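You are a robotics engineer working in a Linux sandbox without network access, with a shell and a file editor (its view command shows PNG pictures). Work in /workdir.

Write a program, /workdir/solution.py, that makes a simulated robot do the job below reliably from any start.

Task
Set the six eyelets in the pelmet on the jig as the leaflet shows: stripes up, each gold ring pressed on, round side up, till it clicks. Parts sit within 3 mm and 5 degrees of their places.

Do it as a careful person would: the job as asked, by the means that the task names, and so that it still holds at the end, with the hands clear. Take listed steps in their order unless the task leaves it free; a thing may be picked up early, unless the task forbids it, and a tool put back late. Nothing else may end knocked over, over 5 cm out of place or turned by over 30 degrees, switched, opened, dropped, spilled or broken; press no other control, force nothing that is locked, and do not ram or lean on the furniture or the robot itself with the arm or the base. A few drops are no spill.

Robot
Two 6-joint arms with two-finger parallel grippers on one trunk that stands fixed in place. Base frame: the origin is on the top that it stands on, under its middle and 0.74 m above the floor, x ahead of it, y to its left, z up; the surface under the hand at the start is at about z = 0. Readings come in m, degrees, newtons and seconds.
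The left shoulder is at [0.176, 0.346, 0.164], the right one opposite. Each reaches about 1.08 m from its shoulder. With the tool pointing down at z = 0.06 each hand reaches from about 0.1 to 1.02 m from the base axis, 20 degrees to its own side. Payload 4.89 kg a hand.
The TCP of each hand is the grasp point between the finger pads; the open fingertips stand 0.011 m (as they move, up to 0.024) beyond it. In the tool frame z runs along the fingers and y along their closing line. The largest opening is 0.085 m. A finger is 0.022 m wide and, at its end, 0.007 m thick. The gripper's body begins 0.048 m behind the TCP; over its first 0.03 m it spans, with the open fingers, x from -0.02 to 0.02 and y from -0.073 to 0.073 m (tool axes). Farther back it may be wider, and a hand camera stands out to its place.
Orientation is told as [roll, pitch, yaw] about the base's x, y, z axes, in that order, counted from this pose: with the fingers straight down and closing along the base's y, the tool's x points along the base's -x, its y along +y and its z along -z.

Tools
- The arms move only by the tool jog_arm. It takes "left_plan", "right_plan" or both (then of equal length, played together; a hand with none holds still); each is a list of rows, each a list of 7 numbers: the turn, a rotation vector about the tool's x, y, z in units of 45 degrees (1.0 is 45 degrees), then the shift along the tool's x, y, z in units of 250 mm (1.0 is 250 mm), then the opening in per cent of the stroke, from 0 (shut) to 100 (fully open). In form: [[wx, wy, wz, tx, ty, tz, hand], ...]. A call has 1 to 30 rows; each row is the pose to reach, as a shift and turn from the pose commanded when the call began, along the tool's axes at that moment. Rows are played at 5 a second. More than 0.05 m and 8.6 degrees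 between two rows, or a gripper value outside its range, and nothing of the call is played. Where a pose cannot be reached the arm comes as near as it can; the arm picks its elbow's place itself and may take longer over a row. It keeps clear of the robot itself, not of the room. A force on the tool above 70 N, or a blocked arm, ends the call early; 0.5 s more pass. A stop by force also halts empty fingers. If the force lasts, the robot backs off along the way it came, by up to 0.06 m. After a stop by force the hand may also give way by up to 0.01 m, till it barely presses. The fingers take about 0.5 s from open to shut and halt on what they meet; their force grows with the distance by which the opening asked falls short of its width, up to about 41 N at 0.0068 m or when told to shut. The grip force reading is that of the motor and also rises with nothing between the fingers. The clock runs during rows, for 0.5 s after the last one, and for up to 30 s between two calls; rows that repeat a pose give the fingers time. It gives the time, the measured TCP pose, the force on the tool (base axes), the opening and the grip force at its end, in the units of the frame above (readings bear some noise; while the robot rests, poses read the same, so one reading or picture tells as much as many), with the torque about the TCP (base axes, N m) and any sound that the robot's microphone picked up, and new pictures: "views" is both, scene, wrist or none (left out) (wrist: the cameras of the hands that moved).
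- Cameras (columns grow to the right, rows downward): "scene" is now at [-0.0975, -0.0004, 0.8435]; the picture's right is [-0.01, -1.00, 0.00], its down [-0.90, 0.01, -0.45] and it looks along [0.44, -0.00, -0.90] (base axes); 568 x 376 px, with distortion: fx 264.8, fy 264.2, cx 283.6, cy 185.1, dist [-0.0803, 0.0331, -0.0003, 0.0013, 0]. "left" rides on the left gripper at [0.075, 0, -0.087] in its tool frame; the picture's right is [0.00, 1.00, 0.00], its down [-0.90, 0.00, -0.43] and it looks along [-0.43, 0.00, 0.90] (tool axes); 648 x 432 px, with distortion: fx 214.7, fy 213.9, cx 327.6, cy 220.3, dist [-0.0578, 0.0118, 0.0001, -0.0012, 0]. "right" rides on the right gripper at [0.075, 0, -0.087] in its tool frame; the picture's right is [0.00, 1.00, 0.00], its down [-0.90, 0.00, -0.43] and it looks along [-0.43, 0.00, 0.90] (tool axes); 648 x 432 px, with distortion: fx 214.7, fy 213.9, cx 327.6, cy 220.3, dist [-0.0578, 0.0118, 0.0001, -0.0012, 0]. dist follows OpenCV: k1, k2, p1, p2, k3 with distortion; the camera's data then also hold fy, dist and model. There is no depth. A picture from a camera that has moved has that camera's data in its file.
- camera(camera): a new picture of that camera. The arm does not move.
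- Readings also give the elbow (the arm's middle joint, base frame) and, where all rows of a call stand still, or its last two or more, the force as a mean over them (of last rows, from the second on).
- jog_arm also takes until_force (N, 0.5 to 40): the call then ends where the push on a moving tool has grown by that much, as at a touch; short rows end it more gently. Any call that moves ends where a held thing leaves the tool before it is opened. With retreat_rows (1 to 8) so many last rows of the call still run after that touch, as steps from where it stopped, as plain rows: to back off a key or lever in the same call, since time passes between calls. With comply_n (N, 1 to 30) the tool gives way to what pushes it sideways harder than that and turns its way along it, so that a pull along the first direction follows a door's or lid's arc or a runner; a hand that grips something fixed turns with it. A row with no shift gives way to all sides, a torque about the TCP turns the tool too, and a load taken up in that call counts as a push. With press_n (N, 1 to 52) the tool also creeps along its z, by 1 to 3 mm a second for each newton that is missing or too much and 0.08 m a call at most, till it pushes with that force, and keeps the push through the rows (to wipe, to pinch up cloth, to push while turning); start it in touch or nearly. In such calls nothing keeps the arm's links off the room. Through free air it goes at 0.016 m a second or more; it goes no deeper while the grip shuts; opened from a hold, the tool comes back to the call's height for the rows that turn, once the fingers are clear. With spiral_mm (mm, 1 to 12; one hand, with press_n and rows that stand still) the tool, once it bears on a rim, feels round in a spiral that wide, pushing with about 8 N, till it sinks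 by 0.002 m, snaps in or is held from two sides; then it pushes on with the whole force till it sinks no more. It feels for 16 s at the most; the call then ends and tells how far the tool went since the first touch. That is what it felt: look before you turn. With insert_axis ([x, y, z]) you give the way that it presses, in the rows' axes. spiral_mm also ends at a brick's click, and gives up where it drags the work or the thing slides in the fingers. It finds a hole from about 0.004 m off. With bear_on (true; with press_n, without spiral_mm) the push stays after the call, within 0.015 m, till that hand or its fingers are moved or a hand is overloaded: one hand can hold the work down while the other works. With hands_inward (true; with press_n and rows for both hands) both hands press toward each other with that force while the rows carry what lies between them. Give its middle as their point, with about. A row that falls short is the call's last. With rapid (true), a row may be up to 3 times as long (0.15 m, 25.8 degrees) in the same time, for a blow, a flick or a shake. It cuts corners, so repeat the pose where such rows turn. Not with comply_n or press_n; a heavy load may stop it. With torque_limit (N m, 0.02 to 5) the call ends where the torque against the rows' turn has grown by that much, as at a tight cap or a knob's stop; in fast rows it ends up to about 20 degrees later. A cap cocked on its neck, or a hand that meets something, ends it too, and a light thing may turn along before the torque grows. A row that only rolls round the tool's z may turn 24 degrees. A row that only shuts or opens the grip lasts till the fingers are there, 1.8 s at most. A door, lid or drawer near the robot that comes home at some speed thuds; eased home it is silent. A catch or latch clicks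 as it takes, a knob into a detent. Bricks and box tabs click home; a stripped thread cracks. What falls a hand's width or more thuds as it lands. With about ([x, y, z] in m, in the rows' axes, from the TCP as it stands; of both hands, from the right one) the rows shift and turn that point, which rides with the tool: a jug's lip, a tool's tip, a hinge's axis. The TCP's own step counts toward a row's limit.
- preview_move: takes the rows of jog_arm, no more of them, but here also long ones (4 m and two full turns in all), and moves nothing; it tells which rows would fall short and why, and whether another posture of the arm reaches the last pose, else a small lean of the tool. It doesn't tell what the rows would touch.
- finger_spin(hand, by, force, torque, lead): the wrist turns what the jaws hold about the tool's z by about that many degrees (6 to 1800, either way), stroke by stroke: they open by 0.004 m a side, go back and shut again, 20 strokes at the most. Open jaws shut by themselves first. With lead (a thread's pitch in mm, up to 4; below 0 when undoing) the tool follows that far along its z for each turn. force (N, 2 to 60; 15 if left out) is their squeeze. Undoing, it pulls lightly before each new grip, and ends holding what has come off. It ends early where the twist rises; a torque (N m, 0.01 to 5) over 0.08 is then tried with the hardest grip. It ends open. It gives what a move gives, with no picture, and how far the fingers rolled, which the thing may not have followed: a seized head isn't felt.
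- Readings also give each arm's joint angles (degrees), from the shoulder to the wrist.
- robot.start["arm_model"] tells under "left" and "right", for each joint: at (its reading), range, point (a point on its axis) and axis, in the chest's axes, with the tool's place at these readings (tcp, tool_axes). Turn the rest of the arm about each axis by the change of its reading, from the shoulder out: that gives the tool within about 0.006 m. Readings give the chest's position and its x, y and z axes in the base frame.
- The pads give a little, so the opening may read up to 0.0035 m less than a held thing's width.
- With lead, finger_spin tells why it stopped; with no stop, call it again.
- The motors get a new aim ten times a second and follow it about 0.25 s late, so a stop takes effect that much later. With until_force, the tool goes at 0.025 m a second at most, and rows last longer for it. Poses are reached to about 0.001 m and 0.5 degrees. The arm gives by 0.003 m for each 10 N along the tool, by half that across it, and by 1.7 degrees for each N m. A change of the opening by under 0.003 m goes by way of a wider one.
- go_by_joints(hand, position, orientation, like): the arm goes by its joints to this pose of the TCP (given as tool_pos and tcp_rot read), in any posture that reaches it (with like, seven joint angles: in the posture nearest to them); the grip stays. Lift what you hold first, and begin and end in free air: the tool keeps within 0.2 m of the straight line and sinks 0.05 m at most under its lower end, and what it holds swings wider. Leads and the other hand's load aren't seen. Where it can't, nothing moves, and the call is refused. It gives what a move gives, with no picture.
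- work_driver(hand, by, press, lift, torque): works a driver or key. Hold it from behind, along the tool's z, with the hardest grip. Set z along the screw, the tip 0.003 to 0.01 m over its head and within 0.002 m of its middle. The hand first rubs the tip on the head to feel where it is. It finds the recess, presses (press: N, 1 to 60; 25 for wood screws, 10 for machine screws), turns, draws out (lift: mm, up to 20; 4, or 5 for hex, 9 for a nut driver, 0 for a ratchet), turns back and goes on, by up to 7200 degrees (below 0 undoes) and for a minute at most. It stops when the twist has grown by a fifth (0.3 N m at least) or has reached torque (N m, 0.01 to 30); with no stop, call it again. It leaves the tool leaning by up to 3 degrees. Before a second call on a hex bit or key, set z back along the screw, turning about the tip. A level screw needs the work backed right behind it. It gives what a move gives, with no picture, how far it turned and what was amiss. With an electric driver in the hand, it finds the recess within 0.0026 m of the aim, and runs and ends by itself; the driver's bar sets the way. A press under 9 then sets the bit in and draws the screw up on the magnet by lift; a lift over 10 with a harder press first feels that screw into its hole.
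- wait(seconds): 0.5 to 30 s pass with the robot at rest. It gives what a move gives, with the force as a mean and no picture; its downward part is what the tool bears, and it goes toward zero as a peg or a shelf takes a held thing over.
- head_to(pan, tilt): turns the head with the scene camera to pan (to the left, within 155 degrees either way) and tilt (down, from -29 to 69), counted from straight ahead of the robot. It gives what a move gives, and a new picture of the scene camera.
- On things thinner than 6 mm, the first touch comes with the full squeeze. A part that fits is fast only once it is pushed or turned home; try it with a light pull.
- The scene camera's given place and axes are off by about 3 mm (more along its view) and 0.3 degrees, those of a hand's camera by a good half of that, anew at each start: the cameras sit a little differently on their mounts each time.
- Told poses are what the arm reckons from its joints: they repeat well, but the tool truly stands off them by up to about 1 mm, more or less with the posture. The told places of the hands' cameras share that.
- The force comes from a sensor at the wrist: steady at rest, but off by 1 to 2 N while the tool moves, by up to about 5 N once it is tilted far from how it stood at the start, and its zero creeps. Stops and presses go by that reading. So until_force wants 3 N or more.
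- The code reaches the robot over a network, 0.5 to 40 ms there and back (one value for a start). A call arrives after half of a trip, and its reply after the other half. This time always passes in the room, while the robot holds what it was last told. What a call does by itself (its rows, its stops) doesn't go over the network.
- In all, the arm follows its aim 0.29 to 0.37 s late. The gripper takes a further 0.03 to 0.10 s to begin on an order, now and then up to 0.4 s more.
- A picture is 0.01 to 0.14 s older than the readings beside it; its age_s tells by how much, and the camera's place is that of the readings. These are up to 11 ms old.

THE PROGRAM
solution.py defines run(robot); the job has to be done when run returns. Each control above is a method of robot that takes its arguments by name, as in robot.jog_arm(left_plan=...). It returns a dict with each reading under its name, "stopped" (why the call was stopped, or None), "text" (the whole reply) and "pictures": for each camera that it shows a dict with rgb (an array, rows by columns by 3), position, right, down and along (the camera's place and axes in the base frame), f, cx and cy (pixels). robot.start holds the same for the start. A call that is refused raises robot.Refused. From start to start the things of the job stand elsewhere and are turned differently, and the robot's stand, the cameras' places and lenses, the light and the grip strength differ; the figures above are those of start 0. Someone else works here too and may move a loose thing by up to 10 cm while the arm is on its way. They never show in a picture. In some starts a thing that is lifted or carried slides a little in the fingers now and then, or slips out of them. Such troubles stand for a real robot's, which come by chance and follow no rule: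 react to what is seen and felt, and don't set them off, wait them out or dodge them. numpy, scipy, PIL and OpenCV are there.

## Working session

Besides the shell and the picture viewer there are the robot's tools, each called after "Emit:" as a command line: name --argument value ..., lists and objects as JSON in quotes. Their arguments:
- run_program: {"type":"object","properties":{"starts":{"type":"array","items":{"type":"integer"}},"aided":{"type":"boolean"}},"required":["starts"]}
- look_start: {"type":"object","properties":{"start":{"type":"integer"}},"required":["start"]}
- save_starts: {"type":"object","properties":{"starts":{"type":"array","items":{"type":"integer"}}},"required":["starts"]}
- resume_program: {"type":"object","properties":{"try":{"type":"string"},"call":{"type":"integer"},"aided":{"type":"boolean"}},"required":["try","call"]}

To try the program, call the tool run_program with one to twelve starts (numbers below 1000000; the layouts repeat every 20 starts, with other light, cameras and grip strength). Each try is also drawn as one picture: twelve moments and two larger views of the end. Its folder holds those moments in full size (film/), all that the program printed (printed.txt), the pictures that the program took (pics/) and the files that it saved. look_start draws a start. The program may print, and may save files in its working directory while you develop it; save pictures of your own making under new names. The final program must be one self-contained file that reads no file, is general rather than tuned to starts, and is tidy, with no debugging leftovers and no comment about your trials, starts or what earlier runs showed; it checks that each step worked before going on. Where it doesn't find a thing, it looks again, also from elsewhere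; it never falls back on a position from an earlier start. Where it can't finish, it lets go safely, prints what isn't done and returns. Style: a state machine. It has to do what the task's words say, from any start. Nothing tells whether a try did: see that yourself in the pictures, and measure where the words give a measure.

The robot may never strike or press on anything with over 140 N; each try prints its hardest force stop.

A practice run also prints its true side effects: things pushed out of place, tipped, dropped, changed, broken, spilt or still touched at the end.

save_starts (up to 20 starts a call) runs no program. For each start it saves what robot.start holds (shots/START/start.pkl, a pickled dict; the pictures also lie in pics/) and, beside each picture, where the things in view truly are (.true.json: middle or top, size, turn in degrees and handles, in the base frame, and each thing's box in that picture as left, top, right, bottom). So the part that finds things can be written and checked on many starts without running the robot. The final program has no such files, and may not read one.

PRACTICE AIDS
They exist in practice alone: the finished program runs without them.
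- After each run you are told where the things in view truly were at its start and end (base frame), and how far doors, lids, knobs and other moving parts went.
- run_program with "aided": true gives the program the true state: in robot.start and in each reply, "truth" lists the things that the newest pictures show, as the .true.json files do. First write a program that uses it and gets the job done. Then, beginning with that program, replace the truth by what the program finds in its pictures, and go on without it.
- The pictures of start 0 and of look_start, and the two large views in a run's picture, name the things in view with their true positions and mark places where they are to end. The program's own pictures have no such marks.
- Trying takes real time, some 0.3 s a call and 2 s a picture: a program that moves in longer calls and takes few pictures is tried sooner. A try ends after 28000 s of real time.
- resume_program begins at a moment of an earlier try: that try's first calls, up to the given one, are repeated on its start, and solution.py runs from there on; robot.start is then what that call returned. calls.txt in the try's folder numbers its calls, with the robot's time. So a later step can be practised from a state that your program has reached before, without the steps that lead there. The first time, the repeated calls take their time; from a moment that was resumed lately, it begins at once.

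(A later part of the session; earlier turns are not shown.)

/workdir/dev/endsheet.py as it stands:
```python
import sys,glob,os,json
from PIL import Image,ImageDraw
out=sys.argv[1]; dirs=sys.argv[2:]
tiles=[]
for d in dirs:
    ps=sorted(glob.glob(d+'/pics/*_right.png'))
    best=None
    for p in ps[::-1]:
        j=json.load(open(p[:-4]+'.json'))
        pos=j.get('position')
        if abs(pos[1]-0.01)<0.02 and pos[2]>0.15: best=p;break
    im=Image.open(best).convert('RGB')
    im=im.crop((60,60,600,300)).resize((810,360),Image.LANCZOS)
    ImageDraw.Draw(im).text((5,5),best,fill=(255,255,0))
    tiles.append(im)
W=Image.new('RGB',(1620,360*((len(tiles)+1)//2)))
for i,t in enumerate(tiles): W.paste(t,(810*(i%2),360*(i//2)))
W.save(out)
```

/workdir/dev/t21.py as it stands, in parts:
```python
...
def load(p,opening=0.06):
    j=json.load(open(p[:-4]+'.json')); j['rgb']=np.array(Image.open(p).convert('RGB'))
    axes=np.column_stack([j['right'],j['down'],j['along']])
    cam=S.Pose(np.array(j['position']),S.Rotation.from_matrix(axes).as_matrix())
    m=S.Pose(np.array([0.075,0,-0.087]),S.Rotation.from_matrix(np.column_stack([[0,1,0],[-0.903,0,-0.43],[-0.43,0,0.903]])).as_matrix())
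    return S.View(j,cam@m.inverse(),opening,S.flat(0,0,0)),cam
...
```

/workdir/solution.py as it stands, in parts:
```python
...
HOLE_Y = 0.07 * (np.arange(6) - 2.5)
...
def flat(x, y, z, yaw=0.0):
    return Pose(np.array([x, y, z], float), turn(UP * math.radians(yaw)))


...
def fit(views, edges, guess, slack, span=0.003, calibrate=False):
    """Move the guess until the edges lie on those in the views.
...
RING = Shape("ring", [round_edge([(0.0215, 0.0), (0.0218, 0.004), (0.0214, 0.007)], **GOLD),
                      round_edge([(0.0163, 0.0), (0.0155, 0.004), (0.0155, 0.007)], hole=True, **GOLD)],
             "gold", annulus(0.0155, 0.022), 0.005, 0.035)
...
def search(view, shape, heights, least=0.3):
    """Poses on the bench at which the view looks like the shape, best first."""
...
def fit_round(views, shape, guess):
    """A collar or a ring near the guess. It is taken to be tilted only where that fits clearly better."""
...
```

View /tmp/a.png

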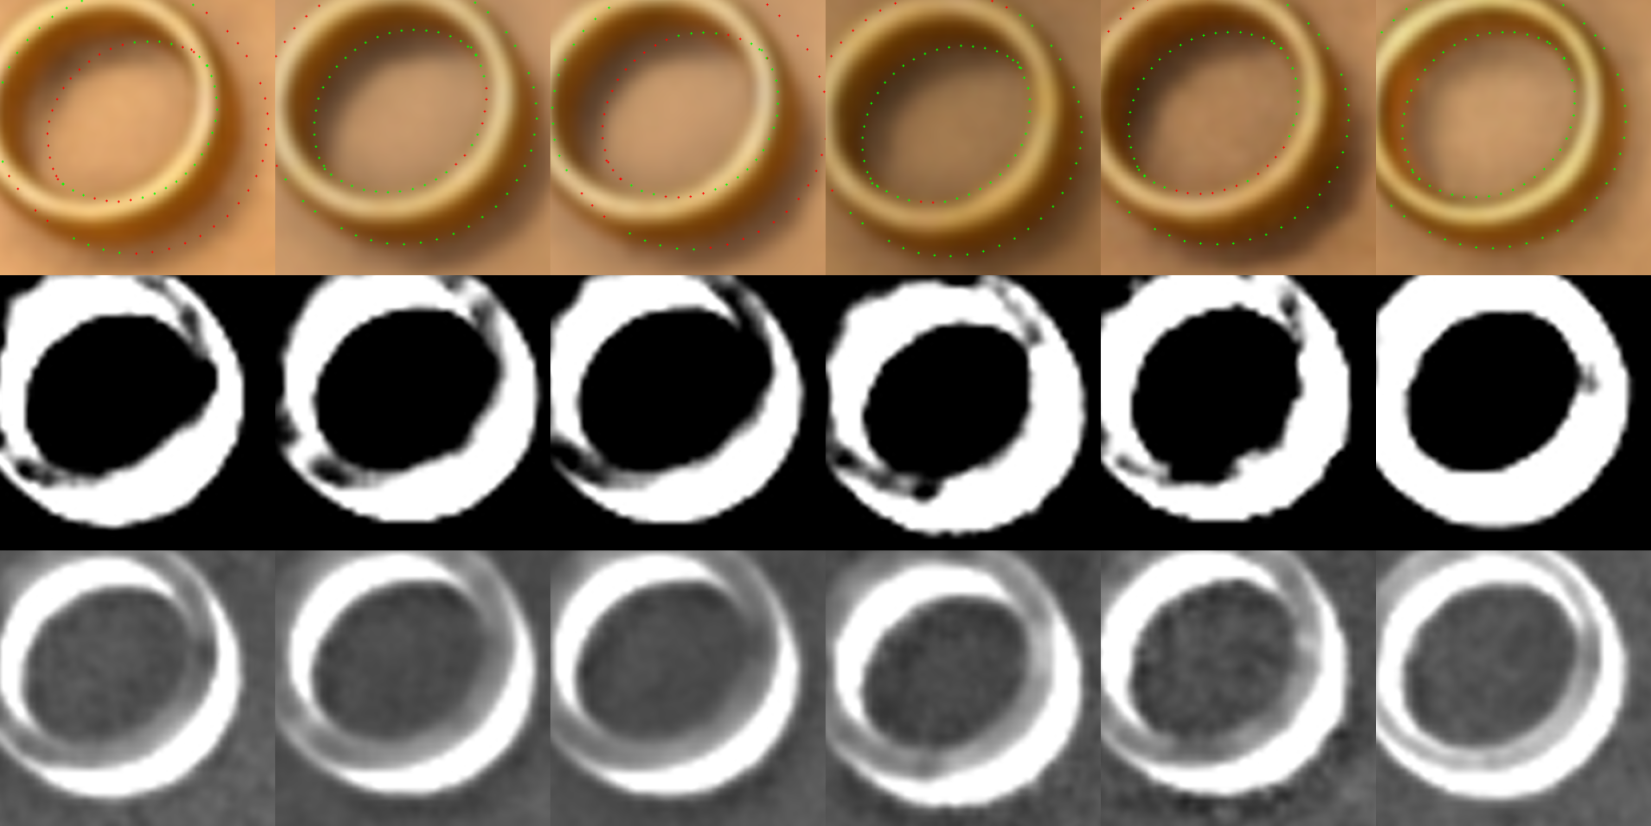

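```bash
cd /workdir; cat > dev/t23.py <<'E'
import sys; sys.argv=['x',sys.argv[1] if len(sys.argv)>1 else 'solution.py']
exec(open('dev/t21.py').read().split("if __name__")[0])
for d in sorted(glob.glob('runs/03[78]_start*')):
    hov=[];hel=[];on=[]
    for p in sorted(glob.glob(d+'/pics/*_right.png')):
        j=json.load(open(p[:-4]+'.json')); pos=j['position']; n=int(p.split('/')[-1][:3])
        if n<140: continue
        if pos[1]<-0.26 and pos[2]<0.2 and pos[0]<0.3:
            v,_=load(p,0.065)
            gs=S.search(v,S.RING,(0.003,0.027),least=0.45)
            g=min(gs,key=lambda g:np.hypot(*(g.p[:2]-v.tool.p[:2])))
            m=S.fit_round([v],S.RING,g); hov.append(f'{m.support:.2f}')
        elif abs(pos[0]-0.254)<0.006 and pos[2]>0.193 and pos[2]<0.2:
            v,_=load(p,0.06)
            k=np.argmin(abs(S.HOLE_Y+0.01-(pos[1]+0.01)))
            seat=S.flat(0.27,0.01+S.HOLE_Y[k],0.033)
            m=S.fit([v],S.RING.edges,seat,(0.003,0.003,0.002,0.1,0.1,0.01),0.004); on.append(f'{m.support:.2f}')
    print(d[-3:],'hover',*hov,'| site',*on,flush=True)
E
python dev/t23.py
```

```text
200 hover 0.98 1.00 0.81 0.97 0.89 0.98 | site 0.00 0.94 0.00 0.96 0.00 0.95 0.00 0.97 0.00 1.00 0.00 0.97
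201 hover 1.00 0.99 0.98 0.97 0.84 0.88 | site 0.00 0.86 0.00 0.95 0.00 0.97 0.00 1.00 0.00 1.00 0.00 1.00
202 hover 1.00 1.00 1.00 1.00 1.00 1.00 | site 0.00 1.00 0.00 1.00 0.00 1.00 0.00 1.00 0.00 1.00 0.00 1.00
203 hover 1.00 1.00 0.84 0.98 0.84 0.99 | site 0.00 0.90 0.00 0.91 0.00 0.93 0.00 0.96 0.00 0.97 0.00 0.95
204 hover 1.00 1.00 1.00 1.00 0.98 0.98 1.00 | site 0.00 0.98 0.00 1.00 0.00 1.00 0.00 1.00 0.00 1.00 0.00 1.00 1.00
205 hover 0.98 0.98 0.95 0.83 0.83 0.91 | site 0.00 0.80 0.00 0.76 0.00 0.84 0.00 0.83 0.00 0.88 0.00 0.84
206 hover 0.98 0.95 0.93 0.96 0.79 0.88 | site 0.00 1.00 0.00 0.98 0.00 0.98 0.00 1.00 0.00 1.00 0.00 0.99 0.97
207 hover 1.00 1.00 1.00 1.00 0.85 0.91 | site 0.00 0.82 0.00 0.82 0.00 0.95 0.00 0.98 0.00 0.99 0.00 1.00
208 hover 0.99 0.99 0.96 1.00 0.81 0.89 | site 0.00 0.79 0.00 0.92 0.00 0.96 0.00 0.92 0.02 0.96 0.00 0.96
209 hover 1.00 1.00 0.98 1.00 1.00 0.99 0.98 | site 0.00 0.89 0.00 0.95 0.00 1.00 0.00 1.00 0.00 1.00 0.00 0.99
210 hover 1.00 1.00 1.00 1.00 0.96 1.00 | site 0.00 1.00 0.00 1.00 0.00 1.00 0.00 1.00 0.00 1.00 0.00 1.00
211 hover 1.00 0.95 0.82 0.77 0.78 0.76 | site 0.00 1.00 0.00 0.98 0.00 0.97 0.00 0.98 0.00 0.99 0.00 1.00
212 hover 0.93 0.85 0.91 0.95 0.70 1.00 0.96 | site 0.00 0.79 0.00 0.75 0.00 0.81 0.00 0.91 0.00 0.95 0.00 0.00 0.99
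```

Emit:
run_program --starts '[213,214,215,216,217,218,219]'

```text
start 213: the program ran to its end; ended at 392 s after 237 calls; force stops 0; side effects: none; picture: runs/039_start213/film.png
truly, at the start (base frame, m): buckram strip middle [0.402, 0.284, 0.025], turned -93.0 degrees; striped pelmet middle [0.396, -0.222, 0.026], turned -89.0 degrees; eyelet collar middle [0.199, 0.466, 0.014], turned -86.0 degrees; eyelet collar middle [0.204, 0.394, 0.014], turned -86.0 degrees; eyelet collar middle [0.208, 0.321, 0.014], turned -86.0 degrees; eyelet collar middle [0.271, 0.471, 0.014], turned -86.0 degrees; eyelet collar middle [0.276, 0.398, 0.014], turned -86.0 degrees; eyelet collar middle [0.28, 0.325, 0.014], turned -86.0 degrees; eyelet ring middle [0.212, -0.287, 0.009], turned -92.0 degrees; eyelet ring middle [0.209, -0.36, 0.009], turned -92.0 degrees; eyelet ring middle [0.206, -0.433, 0.009], turned -92.0 degrees; eyelet ring middle [0.284, -0.29, 0.009], turned -92.0 degrees; eyelet ring middle [0.281, -0.363, 0.009], turned -92.0 degrees; eyelet ring middle [0.278, -0.436, 0.009], turned -92.0 degrees; leaflet middle [0.593, -0.059, 0.133], turned -87.0 degrees; buckram rest middle [0.402, 0.284, 0.012], turned -93.0 degrees
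truly, at the end (base frame, m): buckram strip middle [0.271, 0.009, 0.029], turned -90.0 degrees; striped pelmet middle [0.243, 0.01, 0.031], turned -90.0 degrees; eyelet collar middle [0.271, 0.186, 0.029], turned -135.0 degrees; eyelet collar middle [0.271, 0.045, 0.029], turned -105.0 degrees; eyelet collar middle [0.271, -0.095, 0.029], turned -91.0 degrees; eyelet collar middle [0.27, 0.115, 0.029], turned -131.0 degrees; eyelet collar middle [0.271, -0.025, 0.029], turned -111.0 degrees; eyelet collar middle [0.271, -0.165, 0.029], turned -107.0 degrees; eyelet ring middle [0.27, 0.115, 0.037], turned -102.0 degrees; eyelet ring middle [0.271, -0.025, 0.037], turned -84.0 degrees; eyelet ring middle [0.271, -0.165, 0.037], turned -56.0 degrees; eyelet ring middle [0.271, 0.186, 0.037], turned -93.0 degrees; eyelet ring middle [0.271, 0.045, 0.037], turned -76.0 degrees; eyelet ring middle [0.271, -0.095, 0.037], turned -58.0 degrees; buckram rest middle [0.402, 0.284, 0.012], turned -93.0 degrees; back ring tray middle [0.24, 0.396, 0.005], turned -87.0 degrees
collar 1: the fingers met something on the way down

start 214: the program ran to its end; ended at 397 s after 239 calls; force stops 1, the hardest at 70 N; side effects: none; picture: runs/039_start214/film.png
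truly, at the start (base frame, m): buckram strip middle [0.41, 0.235, 0.025], turned -90.0 degrees; striped pelmet middle [0.414, -0.306, 0.026], turned -85.0 degrees; eyelet collar middle [0.23, 0.472, 0.014], turned -96.0 degrees; eyelet collar middle [0.222, 0.399, 0.014], turned -96.0 degrees; eyelet collar middle [0.215, 0.327, 0.014], turned -96.0 degrees; eyelet collar middle [0.301, 0.465, 0.014], turned -96.0 degrees; eyelet collar middle [0.294, 0.392, 0.014], turned -96.0 degrees; eyelet collar middle [0.287, 0.32, 0.014], turned -96.0 degrees; eyelet ring middle [0.217, -0.297, 0.009], turned -98.0 degrees; eyelet ring middle [0.206, -0.369, 0.009], turned -98.0 degrees; eyelet ring middle [0.196, -0.442, 0.009], turned -98.0 degrees; eyelet ring middle [0.288, -0.308, 0.009], turned -98.0 degrees; eyelet ring middle [0.278, -0.38, 0.009], turned -98.0 degrees; eyelet ring middle [0.267, -0.452, 0.009], turned -98.0 degrees; leaflet middle [0.617, -0.036, 0.133], turned -90.0 degrees; buckram rest middle [0.41, 0.235, 0.012], turned -90.0 degrees
truly, at the end (base frame, m): buckram strip middle [0.272, 0.01, 0.029], turned -90.0 degrees; striped pelmet middle [0.243, 0.009, 0.031], turned -90.0 degrees; eyelet collar middle [0.271, 0.185, 0.029], turned -143.0 degrees; eyelet collar middle [0.271, 0.045, 0.029], turned -120.0 degrees; eyelet collar middle [0.271, -0.096, 0.029], turned -95.0 degrees; eyelet collar middle [0.27, 0.115, 0.029], turned -136.0 degrees; eyelet collar middle [0.271, -0.025, 0.029], turned -114.0 degrees; eyelet collar middle [0.271, -0.164, 0.029], turned -103.0 degrees; eyelet ring middle [0.271, 0.185, 0.037], turned -107.0 degrees; eyelet ring middle [0.271, 0.045, 0.037], turned -88.0 degrees; eyelet ring middle [0.271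, -0.096, 0.037], turned -59.0 degrees; eyelet ring middle [0.27, 0.115, 0.037], turned -95.0 degrees; eyelet ring middle [0.271, -0.025, 0.037], turned -80.0 degrees; eyelet ring middle [0.271, -0.164, 0.037], turned -60.0 degrees; pelmet rest middle [0.415, -0.306, 0.012], turned -85.0 degrees; back ring tray middle [0.258, 0.396, 0.005], turned -96.0 degrees

start 215: the program ran to its end; ended at 378 s after 228 calls; force stops 0; side effects: none; picture: runs/039_start215/film.png
truly, at the start (base frame, m): buckram strip middle [0.392, 0.256, 0.025], turned -90.0 degrees; striped pelmet middle [0.402, -0.27, 0.026], turned -90.0 degrees; eyelet collar middle [0.195, 0.45, 0.014], turned -85.0 degrees; eyelet collar middle [0.201, 0.377, 0.014], turned -85.0 degrees; eyelet collar middle [0.207, 0.305, 0.014], turned -85.0 degrees; eyelet collar middle [0.267, 0.456, 0.014], turned -85.0 degrees; eyelet collar middle [0.273, 0.383, 0.014], turned -85.0 degrees; eyelet collar middle [0.279, 0.31, 0.014], turned -85.0 degrees; eyelet ring middle [0.212, -0.282, 0.009], turned -91.0 degrees; eyelet ring middle [0.211, -0.355, 0.009], turned -91.0 degrees; eyelet ring middle [0.21, -0.428, 0.009], turned -91.0 degrees; eyelet ring middle [0.284, -0.283, 0.009], turned -91.0 degrees; eyelet ring middle [0.283, -0.356, 0.009], turned -91.0 degrees; eyelet ring middle [0.282, -0.429, 0.009], turned -91.0 degrees; leaflet middle [0.597, 0.054, 0.133], turned -94.0 degrees; back ring tray middle [0.237, 0.38, 0.005], turned -85.0 degrees
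truly, at the end (base frame, m): buckram strip middle [0.271, 0.01, 0.029], turned -90.0 degrees; striped pelmet middle [0.243, 0.01, 0.031], turned -90.0 degrees; eyelet collar middle [0.27, 0.185, 0.029], turned -129.0 degrees; eyelet collar middle [0.271, 0.045, 0.029], turned -93.0 degrees; eyelet collar middle [0.27, -0.165, 0.029], turned -76.0 degrees; eyelet collar middle [0.27, 0.115, 0.029], turned -134.0 degrees; eyelet collar middle [0.27, -0.024, 0.029], turned -105.0 degrees; eyelet collar middle [0.271, -0.094, 0.029], turned -88.0 degrees; eyelet ring middle [0.27, 0.115, 0.037], turned -101.0 degrees; eyelet ring middle [0.27, -0.024, 0.037], turned -84.0 degrees; eyelet ring middle [0.27, -0.165, 0.037], turned -57.0 degrees; eyelet ring middle [0.27, 0.185, 0.037], turned -92.0 degrees; eyelet ring middle [0.271, 0.045, 0.037], turned -76.0 degrees; eyelet ring middle [0.271, -0.094, 0.037], turned -56.0 degrees; pelmet rest middle [0.403, -0.27, 0.012], turned -90.0 degrees; buckram rest middle [0.392, 0.256, 0.012], turned -90.0 degrees

start 216: the program ran to its end; ended at 368 s after 228 calls; force stops 0; side effects: none; picture: runs/039_start216/film.png
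truly, at the start (base frame, m): buckram strip middle [0.401, 0.263, 0.025], turned -91.0 degrees; striped pelmet middle [0.415, -0.221, 0.026], turned -89.0 degrees; eyelet collar middle [0.214, 0.456, 0.014], turned -90.0 degrees; eyelet collar middle [0.214, 0.383, 0.014], turned -90.0 degrees; eyelet collar middle [0.214, 0.31, 0.014], turned -90.0 degrees; eyelet collar middle [0.286, 0.456, 0.014], turned -90.0 degrees; eyelet collar middle [0.286, 0.383, 0.014], turned -90.0 degrees; eyelet collar middle [0.286, 0.31, 0.014], turned -90.0 degrees; eyelet ring middle [0.217, -0.285, 0.009], turned -93.0 degrees; eyelet ring middle [0.214, -0.358, 0.009], turned -93.0 degrees; eyelet ring middle [0.211, -0.431, 0.009], turned -93.0 degrees; eyelet ring middle [0.289, -0.288, 0.009], turned -93.0 degrees; eyelet ring middle [0.286, -0.361, 0.009], turned -93.0 degrees; eyelet ring middle [0.283, -0.434, 0.009], turned -93.0 degrees; pelmet rest middle [0.415, -0.221, 0.012], turned -89.0 degrees; leaflet middle [0.606, 0.039, 0.133], turned -88.0 degrees
truly, at the end (base frame, m): buckram strip middle [0.272, 0.01, 0.029], turned -90.0 degrees; striped pelmet middle [0.243, 0.01, 0.031], turned -90.0 degrees; eyelet collar middle [0.27, 0.186, 0.029], turned -134.0 degrees; eyelet collar middle [0.27, 0.046, 0.029], turned -105.0 degrees; eyelet collar middle [0.271, -0.095, 0.029], turned -83.0 degrees; eyelet collar middle [0.271, 0.115, 0.029], turned -130.0 degrees; eyelet collar middle [0.271, -0.024, 0.029], turned -110.0 degrees; eyelet collar middle [0.271, -0.165, 0.029], turned -94.0 degrees; eyelet ring middle [0.27, 0.186, 0.037], turned -102.0 degrees; eyelet ring middle [0.271, -0.024, 0.037], turned -84.0 degrees; eyelet ring middle [0.271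, -0.165, 0.037], turned -58.0 degrees; eyelet ring middle [0.271, 0.115, 0.037], turned -93.0 degrees; eyelet ring middle [0.27, 0.046, 0.037], turned -77.0 degrees; eyelet ring middle [0.271, -0.095, 0.037], turned -59.0 degrees; buckram rest middle [0.401, 0.263, 0.012], turned -91.0 degrees; back ring tray middle [0.25, 0.383, 0.005], turned -90.0 degrees

start 217: the program ran to its end; ended at 373 s after 224 calls; force stops 0; side effects: none; picture: runs/039_start217/film.png
truly, at the start (base frame, m): buckram strip middle [0.424, 0.262, 0.025], turned -93.0 degrees; striped pelmet middle [0.412, -0.247, 0.026], turned -89.0 degrees; eyelet collar middle [0.223, 0.465, 0.014], turned -89.0 degrees; eyelet collar middle [0.225, 0.392, 0.014], turned -89.0 degrees; eyelet collar middle [0.227, 0.319, 0.014], turned -89.0 degrees; eyelet collar middle [0.295, 0.466, 0.014], turned -89.0 degrees; eyelet collar middle [0.297, 0.393, 0.014], turned -89.0 degrees; eyelet collar middle [0.299, 0.32, 0.014], turned -89.0 degrees; eyelet ring middle [0.209, -0.281, 0.009], turned -88.0 degrees; eyelet ring middle [0.211, -0.354, 0.009], turned -88.0 degrees; eyelet ring middle [0.214, -0.427, 0.009], turned -88.0 degrees; eyelet ring middle [0.281, -0.279, 0.009], turned -88.0 degrees; eyelet ring middle [0.283, -0.352, 0.009], turned -88.0 degrees; eyelet ring middle [0.285, -0.425, 0.009], turned -88.0 degrees; leaflet middle [0.606, 0.054, 0.133], turned -90.0 degrees; eyelet setting jig middle [0.245, 0.01, 0.019], turned -90.0 degrees
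truly, at the end (base frame, m): buckram strip middle [0.27, 0.011, 0.029], turned -90.0 degrees; striped pelmet middle [0.242, 0.01, 0.031], turned -90.0 degrees; eyelet collar middle [0.27, 0.186, 0.029], turned -134.0 degrees; eyelet collar middle [0.27, -0.025, 0.029], turned -108.0 degrees; eyelet collar middle [0.27, -0.164, 0.029], turned -87.0 degrees; eyelet collar middle [0.27, 0.115, 0.029], turned -130.0 degrees; eyelet collar middle [0.27, 0.045, 0.029], turned -112.0 degrees; eyelet collar middle [0.27, -0.095, 0.029], turned -96.0 degrees; eyelet ring middle [0.27, 0.115, 0.037], turned -99.0 degrees; eyelet ring middle [0.27, -0.025, 0.037], turned -82.0 degrees; eyelet ring middle [0.27, -0.164, 0.037], turned -56.0 degrees; eyelet ring middle [0.27, 0.186, 0.037], turned -91.0 degrees; eyelet ring middle [0.27, 0.045, 0.037], turned -75.0 degrees; eyelet ring middle [0.27, -0.095, 0.037], turned -53.0 degrees; buckram rest middle [0.424, 0.262, 0.012], turned -93.0 degrees; back ring tray middle [0.261, 0.393, 0.005], turned -89.0 degrees

start 218: the program ran to its end; ended at 396 s after 225 calls; force stops 1, the hardest at 70 N; side effects: none; picture: runs/039_start218/film.png
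truly, at the start (base frame, m): buckram strip middle [0.419, 0.289, 0.025], turned -85.0 degrees; striped pelmet middle [0.42, -0.235, 0.026], turned -91.0 degrees; eyelet collar middle [0.207, 0.375, 0.014], turned -89.0 degrees; eyelet collar middle [0.208, 0.302, 0.014], turned -89.0 degrees; eyelet collar middle [0.277, 0.449, 0.014], turned -89.0 degrees; eyelet collar middle [0.279, 0.376, 0.014], turned -89.0 degrees; eyelet collar middle [0.28, 0.303, 0.014], turned -89.0 degrees; eyelet ring middle [0.211, -0.288, 0.009], turned -87.0 degrees; eyelet ring middle [0.215, -0.361, 0.009], turned -87.0 degrees; eyelet ring middle [0.219, -0.434, 0.009], turned -87.0 degrees; eyelet ring middle [0.282, -0.284, 0.009], turned -87.0 degrees; eyelet ring middle [0.287, -0.357, 0.009], turned -87.0 degrees; eyelet ring middle [0.291, -0.43, 0.009], turned -87.0 degrees; leaflet middle [0.613, 0.032, 0.133], turned -89.0 degrees; pelmet rest middle [0.42, -0.235, 0.012], turned -91.0 degrees; buckram rest middle [0.419, 0.289, 0.012], turned -85.0 degrees
truly, at the end (base frame, m): buckram strip middle [0.272, 0.01, 0.029], turned -90.0 degrees; striped pelmet middle [0.243, 0.01, 0.031], turned -90.0 degrees; eyelet collar middle [0.27, 0.186, 0.029], turned -132.0 degrees; eyelet collar middle [0.271, 0.045, 0.029], turned -103.0 degrees; eyelet collar middle [0.271, -0.095, 0.029], turned -79.0 degrees; eyelet collar middle [0.27, 0.115, 0.029], turned -126.0 degrees; eyelet collar middle [0.271, -0.024, 0.029], turned -105.0 degrees; eyelet collar middle [0.271, -0.165, 0.029], turned -91.0 degrees; eyelet ring middle [0.27, 0.115, 0.037], turned -97.0 degrees; eyelet ring middle [0.271, -0.024, 0.037], turned -78.0 degrees; eyelet ring middle [0.271, -0.165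, 0.037], turned -51.0 degrees; eyelet ring middle [0.27, 0.186, 0.037], turned -88.0 degrees; eyelet ring middle [0.271, 0.045, 0.037], turned -72.0 degrees; eyelet ring middle [0.271, -0.095, 0.037], turned -54.0 degrees; buckram rest middle [0.419, 0.289, 0.012], turned -85.0 degrees; front ring tray middle [0.251, -0.359, 0.005], turned -87.0 degrees

start 219: the program ran to its end; ended at 376 s after 228 calls; force stops 0; side effects: none; picture: runs/039_start219/film.png
truly, at the start (base frame, m): buckram strip middle [0.403, 0.284, 0.025], turned -88.0 degrees; striped pelmet middle [0.408, -0.242, 0.026], turned -89.0 degrees; eyelet collar middle [0.214, 0.456, 0.014], turned -90.0 degrees; eyelet collar middle [0.214, 0.383, 0.014], turned -90.0 degrees; eyelet collar middle [0.214, 0.31, 0.014], turned -90.0 degrees; eyelet collar middle [0.286, 0.456, 0.014], turned -90.0 degrees; eyelet collar middle [0.286, 0.383, 0.014], turned -90.0 degrees; eyelet collar middle [0.286, 0.31, 0.014], turned -90.0 degrees; eyelet ring middle [0.202, -0.301, 0.009], turned -86.0 degrees; eyelet ring middle [0.206, -0.374, 0.009], turned -86.0 degrees; eyelet ring middle [0.211, -0.447, 0.009], turned -86.0 degrees; eyelet ring middle [0.273, -0.297, 0.009], turned -86.0 degrees; eyelet ring middle [0.278, -0.37, 0.009], turned -86.0 degrees; eyelet ring middle [0.283, -0.442, 0.009], turned -86.0 degrees; leaflet middle [0.616, 0.05, 0.133], turned -91.0 degrees; pelmet rest middle [0.409, -0.242, 0.012], turned -89.0 degrees
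truly, at the end (base frame, m): buckram strip middle [0.27, 0.01, 0.029], turned -90.0 degrees; striped pelmet middle [0.242, 0.01, 0.031], turned -90.0 degrees; eyelet collar middle [0.271, 0.185, 0.029], turned -135.0 degrees; eyelet collar middle [0.27, 0.045, 0.029], turned -107.0 degrees; eyelet collar middle [0.271, -0.095, 0.029], turned -83.0 degrees; eyelet collar middle [0.269, 0.115, 0.029], turned -130.0 degrees; eyelet collar middle [0.27, -0.025, 0.029], turned -110.0 degrees; eyelet collar middle [0.27, -0.165, 0.029], turned -95.0 degrees; eyelet ring middle [0.269, 0.115, 0.037], turned -96.0 degrees; eyelet ring middle [0.27, -0.025, 0.037], turned -74.0 degrees; eyelet ring middle [0.27, -0.165, 0.037], turned -46.0 degrees; eyelet ring middle [0.271, 0.185, 0.037], turned -86.0 degrees; eyelet ring middle [0.27, 0.045, 0.037], turned -70.0 degrees; eyelet ring middle [0.271, -0.095, 0.037], turned -51.0 degrees; buckram rest middle [0.403, 0.284, 0.012], turned -88.0 degrees; back ring tray middle [0.25, 0.383, 0.005], turned -90.0 degrees
```

```bash
cd /workdir; for s in 213 214 218; do echo == $s; grep -v "jog_arm$\|preview_move$" runs/039_start$s/calls.txt | head; ls runs/039_start$s/pics/*.png | sed 's/.*\///; s/.png//; s/_left/L/; s/_right/R/' | tr '\n' ' '; echo; done; awk '{d=$2-p; p=$2; printf "%s:%s%.1f ", $1, ($4=="preview_move"?"p":""), d}' runs/039_start214/calls.txt; echo; echo;  awk '{d=$2-p; p=$2; printf "%s:%s%.1f ", $1, ($4=="preview_move"?"p":""), d}' runs/039_start218/calls.txt; cat dev/mk.py; cat src/harness.py; python dev/endsheet.py /tmp/end039.png runs/039_start2*
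```

```text
== 213
000L 000R 000_scene 006R 007R 009R 010R 012R 015L 016L 018L 019L 021L 022L 024L 026L 033L 034L 037L 041L 047L 056L 057L 058L 061L 065L 073L 075L 076L 078L 082L 090L 092L 093L 095L 099L 107L 108L 110L 112L 116L 124L 125L 126L 128L 132L 140L 141L 142L 143L 145L 151L 156L 160L 163R 164R 165R 172R 176R 181R 182R 183R 185R 189R 196R 197R 199R 201R 204R 212R 213R 214R 216R 220R 227R 228R 229R 231R 235R 242R 243R 244R 247R 250R 257R 258R 260R 262R 265R 272R 274R 
== 214
000L 000R 000_scene 006R 007R 009R 010R 012R 015L 016L 018L 019L 021L 022L 024L 026L 030L 039L 040L 041L 044L 048L 057L 058L 059L 062L 067L 076L 077L 078L 081L 084L 092L 094L 095L 097L 101L 109L 110L 111L 114L 118L 126L 127L 129L 130L 131L 138L 143L 147L 149R 151R 152R 159R 163R 167R 172R 179R 180R 182R 184R 187R 195R 196R 197R 199R 203R 210R 212R 213R 215R 218R 226R 227R 228R 230R 233R 241R 242R 243R 245R 249R 256R 257R 258R 260R 265R 272R 273R 274R 
== 218
000L 000R 000_scene 006R 007R 009R 010R 012R 015L 016L 018L 019L 021L 022L 024L 026L 030L 039L 040L 041L 044L 048L 057L 058L 059L 062L 066L 074L 076L 077L 079L 083L 091L 093L 094L 096L 100L 108L 109L 111L 113L 117L 125L 126L 127L 128L 130L 136L 141L 145L 148R 149R 150R 157R 161R 166R 167R 168R 170R 174R 182R 183R 184R 186R 190R 197R 198R 200R 202R 205R 213R 214R 215R 217R 221R 228R 229R 230R 232R 236R 243R 244R 245R 248R 251R 258R 259R 261R 
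1:0.9 2:2.9 3:0.8 4:1.9 5:3.3 6:2.6 7:2.4 8:4.7 9:2.9 10:3.3 11:3.3 12:2.6 13:2.3 14:4.7 15:2.9 16:2.3 17:4.0 18:p0.6 19:1.9 20:2.7 21:1.3 22:4.1 23:0.9 24:0.9 25:0.8 26:1.6 27:1.3 28:0.8 29:1.3 30:1.5 31:3.6 32:p0.6 33:1.9 34:3.2 35:1.2 36:3.7 37:0.9 38:0.9 39:0.9 40:1.5 41:1.3 42:0.8 43:1.3 44:1.5 45:3.2 46:p0.3 47:1.5 48:3.6 49:0.9 50:1.2 51:3.7 52:0.9 53:0.9 54:0.9 55:1.4 56:1.3 57:0.8 58:1.3 59:1.5 60:3.2 61:p0.5 62:1.9 63:2.9 64:0.8 65:3.2 66:0.9 67:0.9 68:0.9 69:1.5 70:1.3 71:0.8 72:1.3 73:1.5 74:2.7 75:p1.0 76:1.8 77:2.9 78:1.3 79:3.3 80:0.9 81:0.9 82:0.8 83:1.5 84:1.2 85:0.9 86:1.3 87:1.5 88:2.5 89:p1.3 90:2.1 91:3.0 92:0.8 93:1.3 94:3.1 95:0.9 96:0.8 97:0.9 98:1.6 99:1.1 100:0.8 101:1.3 102:2.1 103:1.9 104:3.5 105:2.7 106:1.6 107:0.9 108:0.9 109:1.4 110:1.3 111:3.3 112:0.9 113:0.9 114:0.8 115:1.3 116:1.2 117:1.3 118:0.8 119:1.3 120:3.1 121:3.5 122:3.5 123:3.0 124:1.7 125:0.9 126:0.9 127:1.4 128:1.3 129:3.7 130:0.9 131:0.9 132:0.9 133:1.2 134:0.9 135:0.9 136:0.9 137:1.2 138:1.0 139:0.8 140:0.9 141:1.3 142:0.9 143:0.8 144:0.9 145:1.3 146:1.3 147:0.9 148:1.2 149:2.3 150:4.0 151:p0.7 152:2.1 153:3.3 154:1.2 155:4.1 156:0.9 157:0.9 158:0.9 159:2.0 160:1.3 161:0.9 162:1.2 163:1.5 164:3.6 165:p0.6 166:1.9 167:3.0 168:1.3 169:3.7 170:0.9 171:0.8 172:0.9 173:1.8 174:1.2 175:0.9 176:1.3 177:1.5 178:3.1 179:p0.2 180:1.9 181:2.9 182:1.3 183:3.6 184:0.9 185:0.9 186:0.9 187:1.7 188:1.3 189:0.9 190:1.2 191:1.5 192:3.1 193:p0.2 194:1.4 195:3.0 196:1.2 197:3.3 198:0.9 199:0.9 200:0.9 201:1.8 202:1.2 203:0.9 204:1.3 205:1.5 206:2.8 207:p0.1 208:2.1 209:2.9 210:1.2 211:3.3 212:0.9 213:0.9 214:0.9 215:1.7 216:1.3 217:0.9 218:1.2 219:1.5 220:2.3 221:p0.2 222:1.9 223:3.4 224:0.9 225:1.2 226:3.1 227:0.9 228:0.9 229:0.8 230:1.9 231:1.2 232:0.9 233:1.3 234:2.1 235:2.1 236:1.1 237:p0.0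 238:1.1 239:4.1 

1:1.6 2:2.5 3:1.5 4:1.3 5:3.4 6:2.7 7:2.4 8:4.7 9:3.0 10:3.4 11:3.3 12:2.6 13:2.4 14:4.8 15:2.9 16:2.4 17:4.0 18:p0.4 19:1.9 20:2.9 21:1.3 22:4.0 23:0.9 24:1.0 25:0.9 26:1.6 27:1.5 28:0.9 29:1.3 30:1.6 31:3.7 32:p0.4 33:2.1 34:3.1 35:1.5 36:3.8 37:0.9 38:1.0 39:0.9 40:1.4 41:1.4 42:0.9 43:2.0 44:1.6 45:3.2 46:p0.2 47:1.6 48:2.8 49:1.5 50:3.7 51:1.0 52:0.9 53:1.0 54:1.4 55:1.4 56:0.9 57:1.3 58:1.6 59:3.2 60:p0.3 61:1.9 62:3.0 63:1.3 64:3.3 65:1.0 66:0.9 67:1.0 68:1.4 69:1.3 70:1.0 71:1.3 72:1.6 73:3.1 74:p0.7 75:1.9 76:2.7 77:0.8 78:3.3 79:1.0 80:1.0 81:0.9 82:1.6 83:1.4 84:0.9 85:1.3 86:1.6 87:2.4 88:p0.9 89:2.2 90:3.1 91:1.5 92:2.9 93:1.0 94:0.9 95:1.0 96:1.5 97:1.3 98:0.9 99:1.4 100:2.1 101:2.1 102:3.5 103:2.9 104:1.7 105:0.9 106:0.9 107:1.6 108:1.3 109:3.5 110:1.0 111:0.9 112:1.0 113:1.3 114:1.3 115:1.3 116:1.0 117:1.3 118:3.2 119:3.5 120:3.6 121:2.9 122:1.8 123:0.9 124:0.9 125:1.8 126:1.3 127:3.6 128:1.0 129:0.9 130:0.9 131:1.3 132:1.5 133:1.3 134:1.0 135:1.3 136:2.4 137:4.0 138:p0.4 139:1.9 140:3.5 141:1.4 142:3.9 143:1.0 144:0.9 145:0.9 146:2.0 147:1.4 148:0.9 149:1.3 150:1.6 151:3.6 152:p0.5 153:2.1 154:3.3 155:1.4 156:3.7 157:1.0 158:0.9 159:0.9 160:1.8 161:1.3 162:1.0 163:1.3 164:1.6 165:3.2 166:p0.2 167:1.5 168:3.1 169:1.3 170:3.7 171:1.0 172:0.9 173:1.0 174:1.8 175:2.0 176:0.9 177:1.3 178:1.6 179:3.1 180:p0.2 181:1.9 182:3.0 183:1.3 184:3.4 185:1.0 186:0.9 187:0.9 188:1.8 189:1.3 190:1.0 191:1.3 192:1.6 193:2.7 194:p0.2 195:1.8 196:3.0 197:1.3 198:3.3 199:1.0 200:0.9 201:1.0 202:1.8 203:1.3 204:0.9 205:1.4 206:1.6 207:2.3 208:p0.7 209:2.0 210:3.2 211:1.3 212:2.9 213:1.0 214:0.9 215:1.0 216:1.8 217:1.3 218:0.9 219:1.4 220:2.1 221:2.3 222:1.1 223:p0.1 224:1.1 225:4.3 # mk.py run first last side [extra.py]: solution.py for resume_program
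import sys,subprocess; sys.path.insert(0,'/workdir/dev')
import pickle
run,first,last,side=sys.argv[1:5]
R=pickle.load(open(f'/workdir/runs/{run}/rec.pkl','rb'))
mount={list(r['pics'])[-1]:tuple(a.tolist() for a in r['mount']) for r in R if not r['tag'].startswith('find_jig')}
if 'right' not in mount:
    sys.path.insert(0,'/workdir/src'); from pv import *
    V=[mkview(r) for r in recs(run)[:5]]; J=Pose(*R[-1]['jig']['right'])
    fit(V,JIG.edges,J,(0.01,0.01,0.0003,0.01,0.01,3),0.005,calibrate=True); m=V[0].told.inverse()@V[0].camera; mount['right']=(m.p.tolist(),m.r.tolist())
D=dict(read={},jig={k:tuple(a.tolist() for a in v) for k,v in R[-1]['jig'].items()},mount=mount,first=int(first),last=int(last),side=side)
src=''.join(open('/workdir/src/'+f).read() for f in ['p1.py','p2.py','harness.py']+sys.argv[5:])
open('/workdir/solution.py','w').write(src+f'\nRESUME = {D!r}\n')


# ---- dev harness
import pickle, time
np.set_printoptions(suppress=True, precision=1, linewidth=200)
class Tap:
    def where(s, name): return [(t['centre'], t['yaw'], t['tilt']) for t in s.truth if t['name'].endswith(name)]
    def __init__(s, robot):
        s.r, s.start, s.Refused, s.rec, s.state, s.n, s.log = robot, robot.start, robot.Refused, [], '', 0, []
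        s.last = dict(robot.start); s.seen = {}
    def __getattr__(s, name):
        def call(**kw):
            r = getattr(s.r, name)(**kw); s.n += 1
            if name != 'preview_move': s.last.update(r)
            if r.get('truth'): s.truth = r['truth']
            keys = ('t:', 'left_', 'right_', 'chest', 'head', 'pictures', 'left joints allow', 'right joints allow')
            ex = [l for l in r['text'].split('\n') if not l.startswith(keys) and 'as much as was asked' not in l and 'every row is in reach' not in l]
            h = s.job.hand
            s.log.append(f"{s.n} t{s.last['t']} {s.state} {name[:4]} { {k: v for k, v in kw.items() if 'plan' not in k} } {h.side[0]} {s.last[h.side+'_tool_pos']} {s.last[h.side+'_tcp_rot']} w{h.readings[h.side+'_grip_width'] if name=='preview_move' else r[h.side+'_grip_width']} F{s.last[h.side+'_contact_force']} g{s.last[h.side+'_finger_force']} {ex or ''}")
            if r.get('pictures') and name != 'preview_move':
                pics = {k: {**v, 'rgb': cv2.imencode('.png', v['rgb'])[1]} for k, v in r['pictures'].items()}
                s.rec.append(dict(n=s.n, tag=s.state, t=r['t'], truth=r.get('truth'), pics=pics, mount=(h.mount.p, h.mount.r), jig={k: (v.p, v.r) for k, v in s.job.jig.items()}, read={k: v for k, v in s.last.items() if k.startswith(('left_', 'right_'))}))
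                s.log[-1] += f' PIC{len(s.rec)-1}'
            return r
        return call
def run(robot):
    tap = Tap(robot)
    if 'RESUME' in globals():
        tap.start = {**RESUME['read'], **robot.start, 'arm_model': {'left': {'point': [[.06, .42, 0]]}, 'right': {'point': [[.06, -.42, 0]]}}, 'chest position': [0, 0, 0]}
    job = Job(tap); tap.job = job
    if 'RESUME' in globals():
        job.jig = {k: Pose(np.array(p), np.array(r)) for k, (p, r) in RESUME['jig'].items()}
        for k, (p, r) in RESUME['mount'].items(): job.hands[k].mount = Pose(np.array(p), np.array(r))
        job.steps = job.steps[RESUME['first']:RESUME['last']]; job.hand = job.hands[RESUME['side']]
        job.make_room = lambda: State.NEXT_STEP
    for st in State:
        nm = st.name.lower()
        if nm == 'end': continue
        def wrap(f=getattr(job, nm), nm=nm):
            tap.state = nm + ':' + job.describe(job.step).replace(' ', '')
            try: return f()
            except Setback as e: tap.log.append('SETBACK ' + str(e)); print('call', tap.n, end=' '); raise
        setattr(job, nm, wrap)
    feel = Hand.feel
    def feel2(self, *p, **k):
        r = feel(self, *p, **k)
        if job.held is not None and job.goal is not None and job.steps:
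            tap.log.append(f"   FEEL {tap.state} {((self.pose @ job.held).p - job.goal.raised(job.part.seat_z).p) * 1e3} held {job.held.p * 1e3} click {self.clicked}")
        return r
    Hand.feel = feel2
    if 'fault' in globals(): fault(job, tap)
    try: experiment(job, tap) if 'experiment' in globals() else job.run()
    finally:
        Hand.feel = feel
        print('END t', tap.last['t'], 'calls', tap.n, 'finished', not job.steps, {k: v for k, v in job.tries.items() if v > 1 or k[1] == 'press'})
        pickle.dump(tap.rec, open('rec.pkl', 'wb')); open('log.txt', 'w').write('\n'.join(tap.log))
```

View /tmp/end039.png

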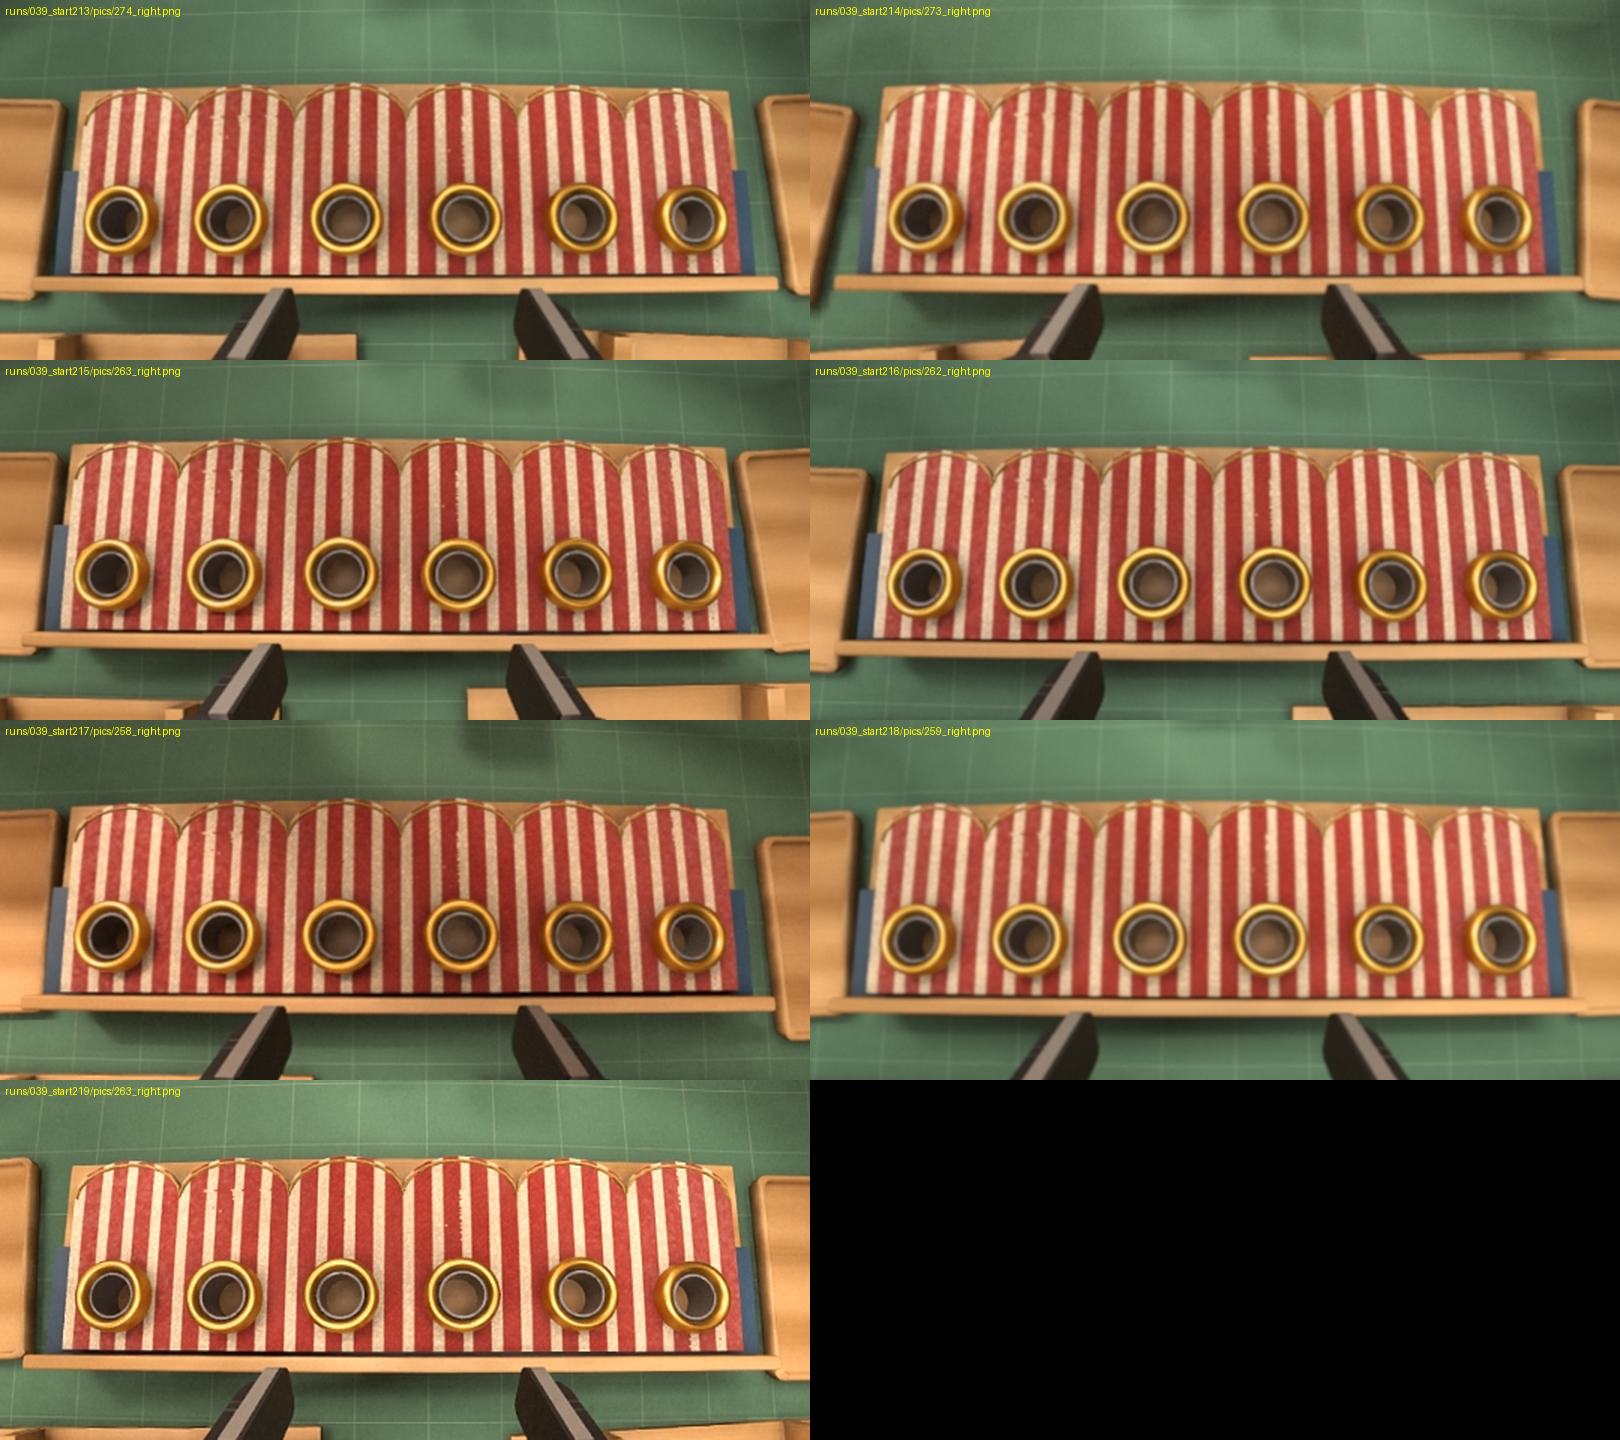

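```bash
cd /workdir; cmp solution.py solution_v2.py && echo saved; cat > solution.py <<'E'
def run(robot):
    s = robot.start
    print(s.get("stopped"))
    print("\n".join(l for l in s["text"].splitlines() if not l.startswith(("chest", "head", "pictures")) and "joint" not in l and "elbow" not in l))
E
```

```text
saved
```

Emit:
resume_program --try "039_start218" --call 115

```text
start 218: the program ran to its end; ended at 209 s after 0 calls; force stops 1, the hardest at 70 N; side effects: none; picture: runs/040_start218/film.png
truly, at the start (base frame, m): buckram strip middle [0.419, 0.289, 0.025], turned -85.0 degrees; striped pelmet middle [0.42, -0.235, 0.026], turned -91.0 degrees; eyelet collar middle [0.207, 0.375, 0.014], turned -89.0 degrees; eyelet collar middle [0.208, 0.302, 0.014], turned -89.0 degrees; eyelet collar middle [0.277, 0.449, 0.014], turned -89.0 degrees; eyelet collar middle [0.279, 0.376, 0.014], turned -89.0 degrees; eyelet collar middle [0.28, 0.303, 0.014], turned -89.0 degrees; eyelet ring middle [0.211, -0.288, 0.009], turned -87.0 degrees; eyelet ring middle [0.215, -0.361, 0.009], turned -87.0 degrees; eyelet ring middle [0.219, -0.434, 0.009], turned -87.0 degrees; eyelet ring middle [0.282, -0.284, 0.009], turned -87.0 degrees; eyelet ring middle [0.287, -0.357, 0.009], turned -87.0 degrees; eyelet ring middle [0.291, -0.43, 0.009], turned -87.0 degrees; leaflet middle [0.613, 0.032, 0.133], turned -89.0 degrees; pelmet rest middle [0.42, -0.235, 0.012], turned -91.0 degrees; buckram rest middle [0.419, 0.289, 0.012], turned -85.0 degrees
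truly, at the end (base frame, m): buckram strip middle [0.27, 0.009, 0.029], turned -90.0 degrees; striped pelmet middle [0.42, -0.235, 0.026], turned -91.0 degrees; eyelet collar middle [0.27, 0.184, 0.029], turned -131.0 degrees; eyelet collar middle [0.271, -0.095, 0.029], turned -79.0 degrees; eyelet collar middle [0.27, -0.025, 0.029], turned -105.0 degrees; eyelet collar middle [0.27, -0.165, 0.029], turned -90.0 degrees; eyelet ring middle [0.211, -0.288, 0.009], turned -87.0 degrees; eyelet ring middle [0.215, -0.361, 0.009], turned -87.0 degrees; eyelet ring middle [0.219, -0.434, 0.009], turned -87.0 degrees; eyelet ring middle [0.282, -0.284, 0.009], turned -87.0 degrees; eyelet ring middle [0.287, -0.357, 0.009], turned -87.0 degrees; eyelet ring middle [0.291, -0.43, 0.009], turned -87.0 degrees; eyelet setting jig middle [0.245, 0.01, 0.019], turned -90.0 degrees; front ring tray middle [0.251, -0.359, 0.005], turned -87.0 degrees; pelmet rest middle [0.42, -0.235, 0.012], turned -91.0 degrees; buckram rest middle [0.419, 0.289, 0.012], turned -85.0 degrees
None
t: 209.3
left_tool_pos: [0.2711, 0.01, 0.0612]
left_tcp_rot: [-0.2, 0.5, 0.2]
left_contact_force: [-0.1, -0.2, 0.3]
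left_mean force: [-0.17, -0.18, 0.79]
left_wrist_torque: [0.03, -0.03, 0.02]
left_grip_width: 0.0544
left_finger_force: 0.0
right_tool_pos: [0.3992, -0.4006, 0.2188]
right_tcp_rot: [0.0, 0.1, 0.0]
right_contact_force: [0.3, -0.1, 0.4]
right_mean force: [0.17, -0.08, 0.35]
right_wrist_torque: [0.01, 0.03, 0.03]
right_grip_width: 0.0852
right_finger_force: 0.1
stops so far: 1, the hardest at 70 N
```

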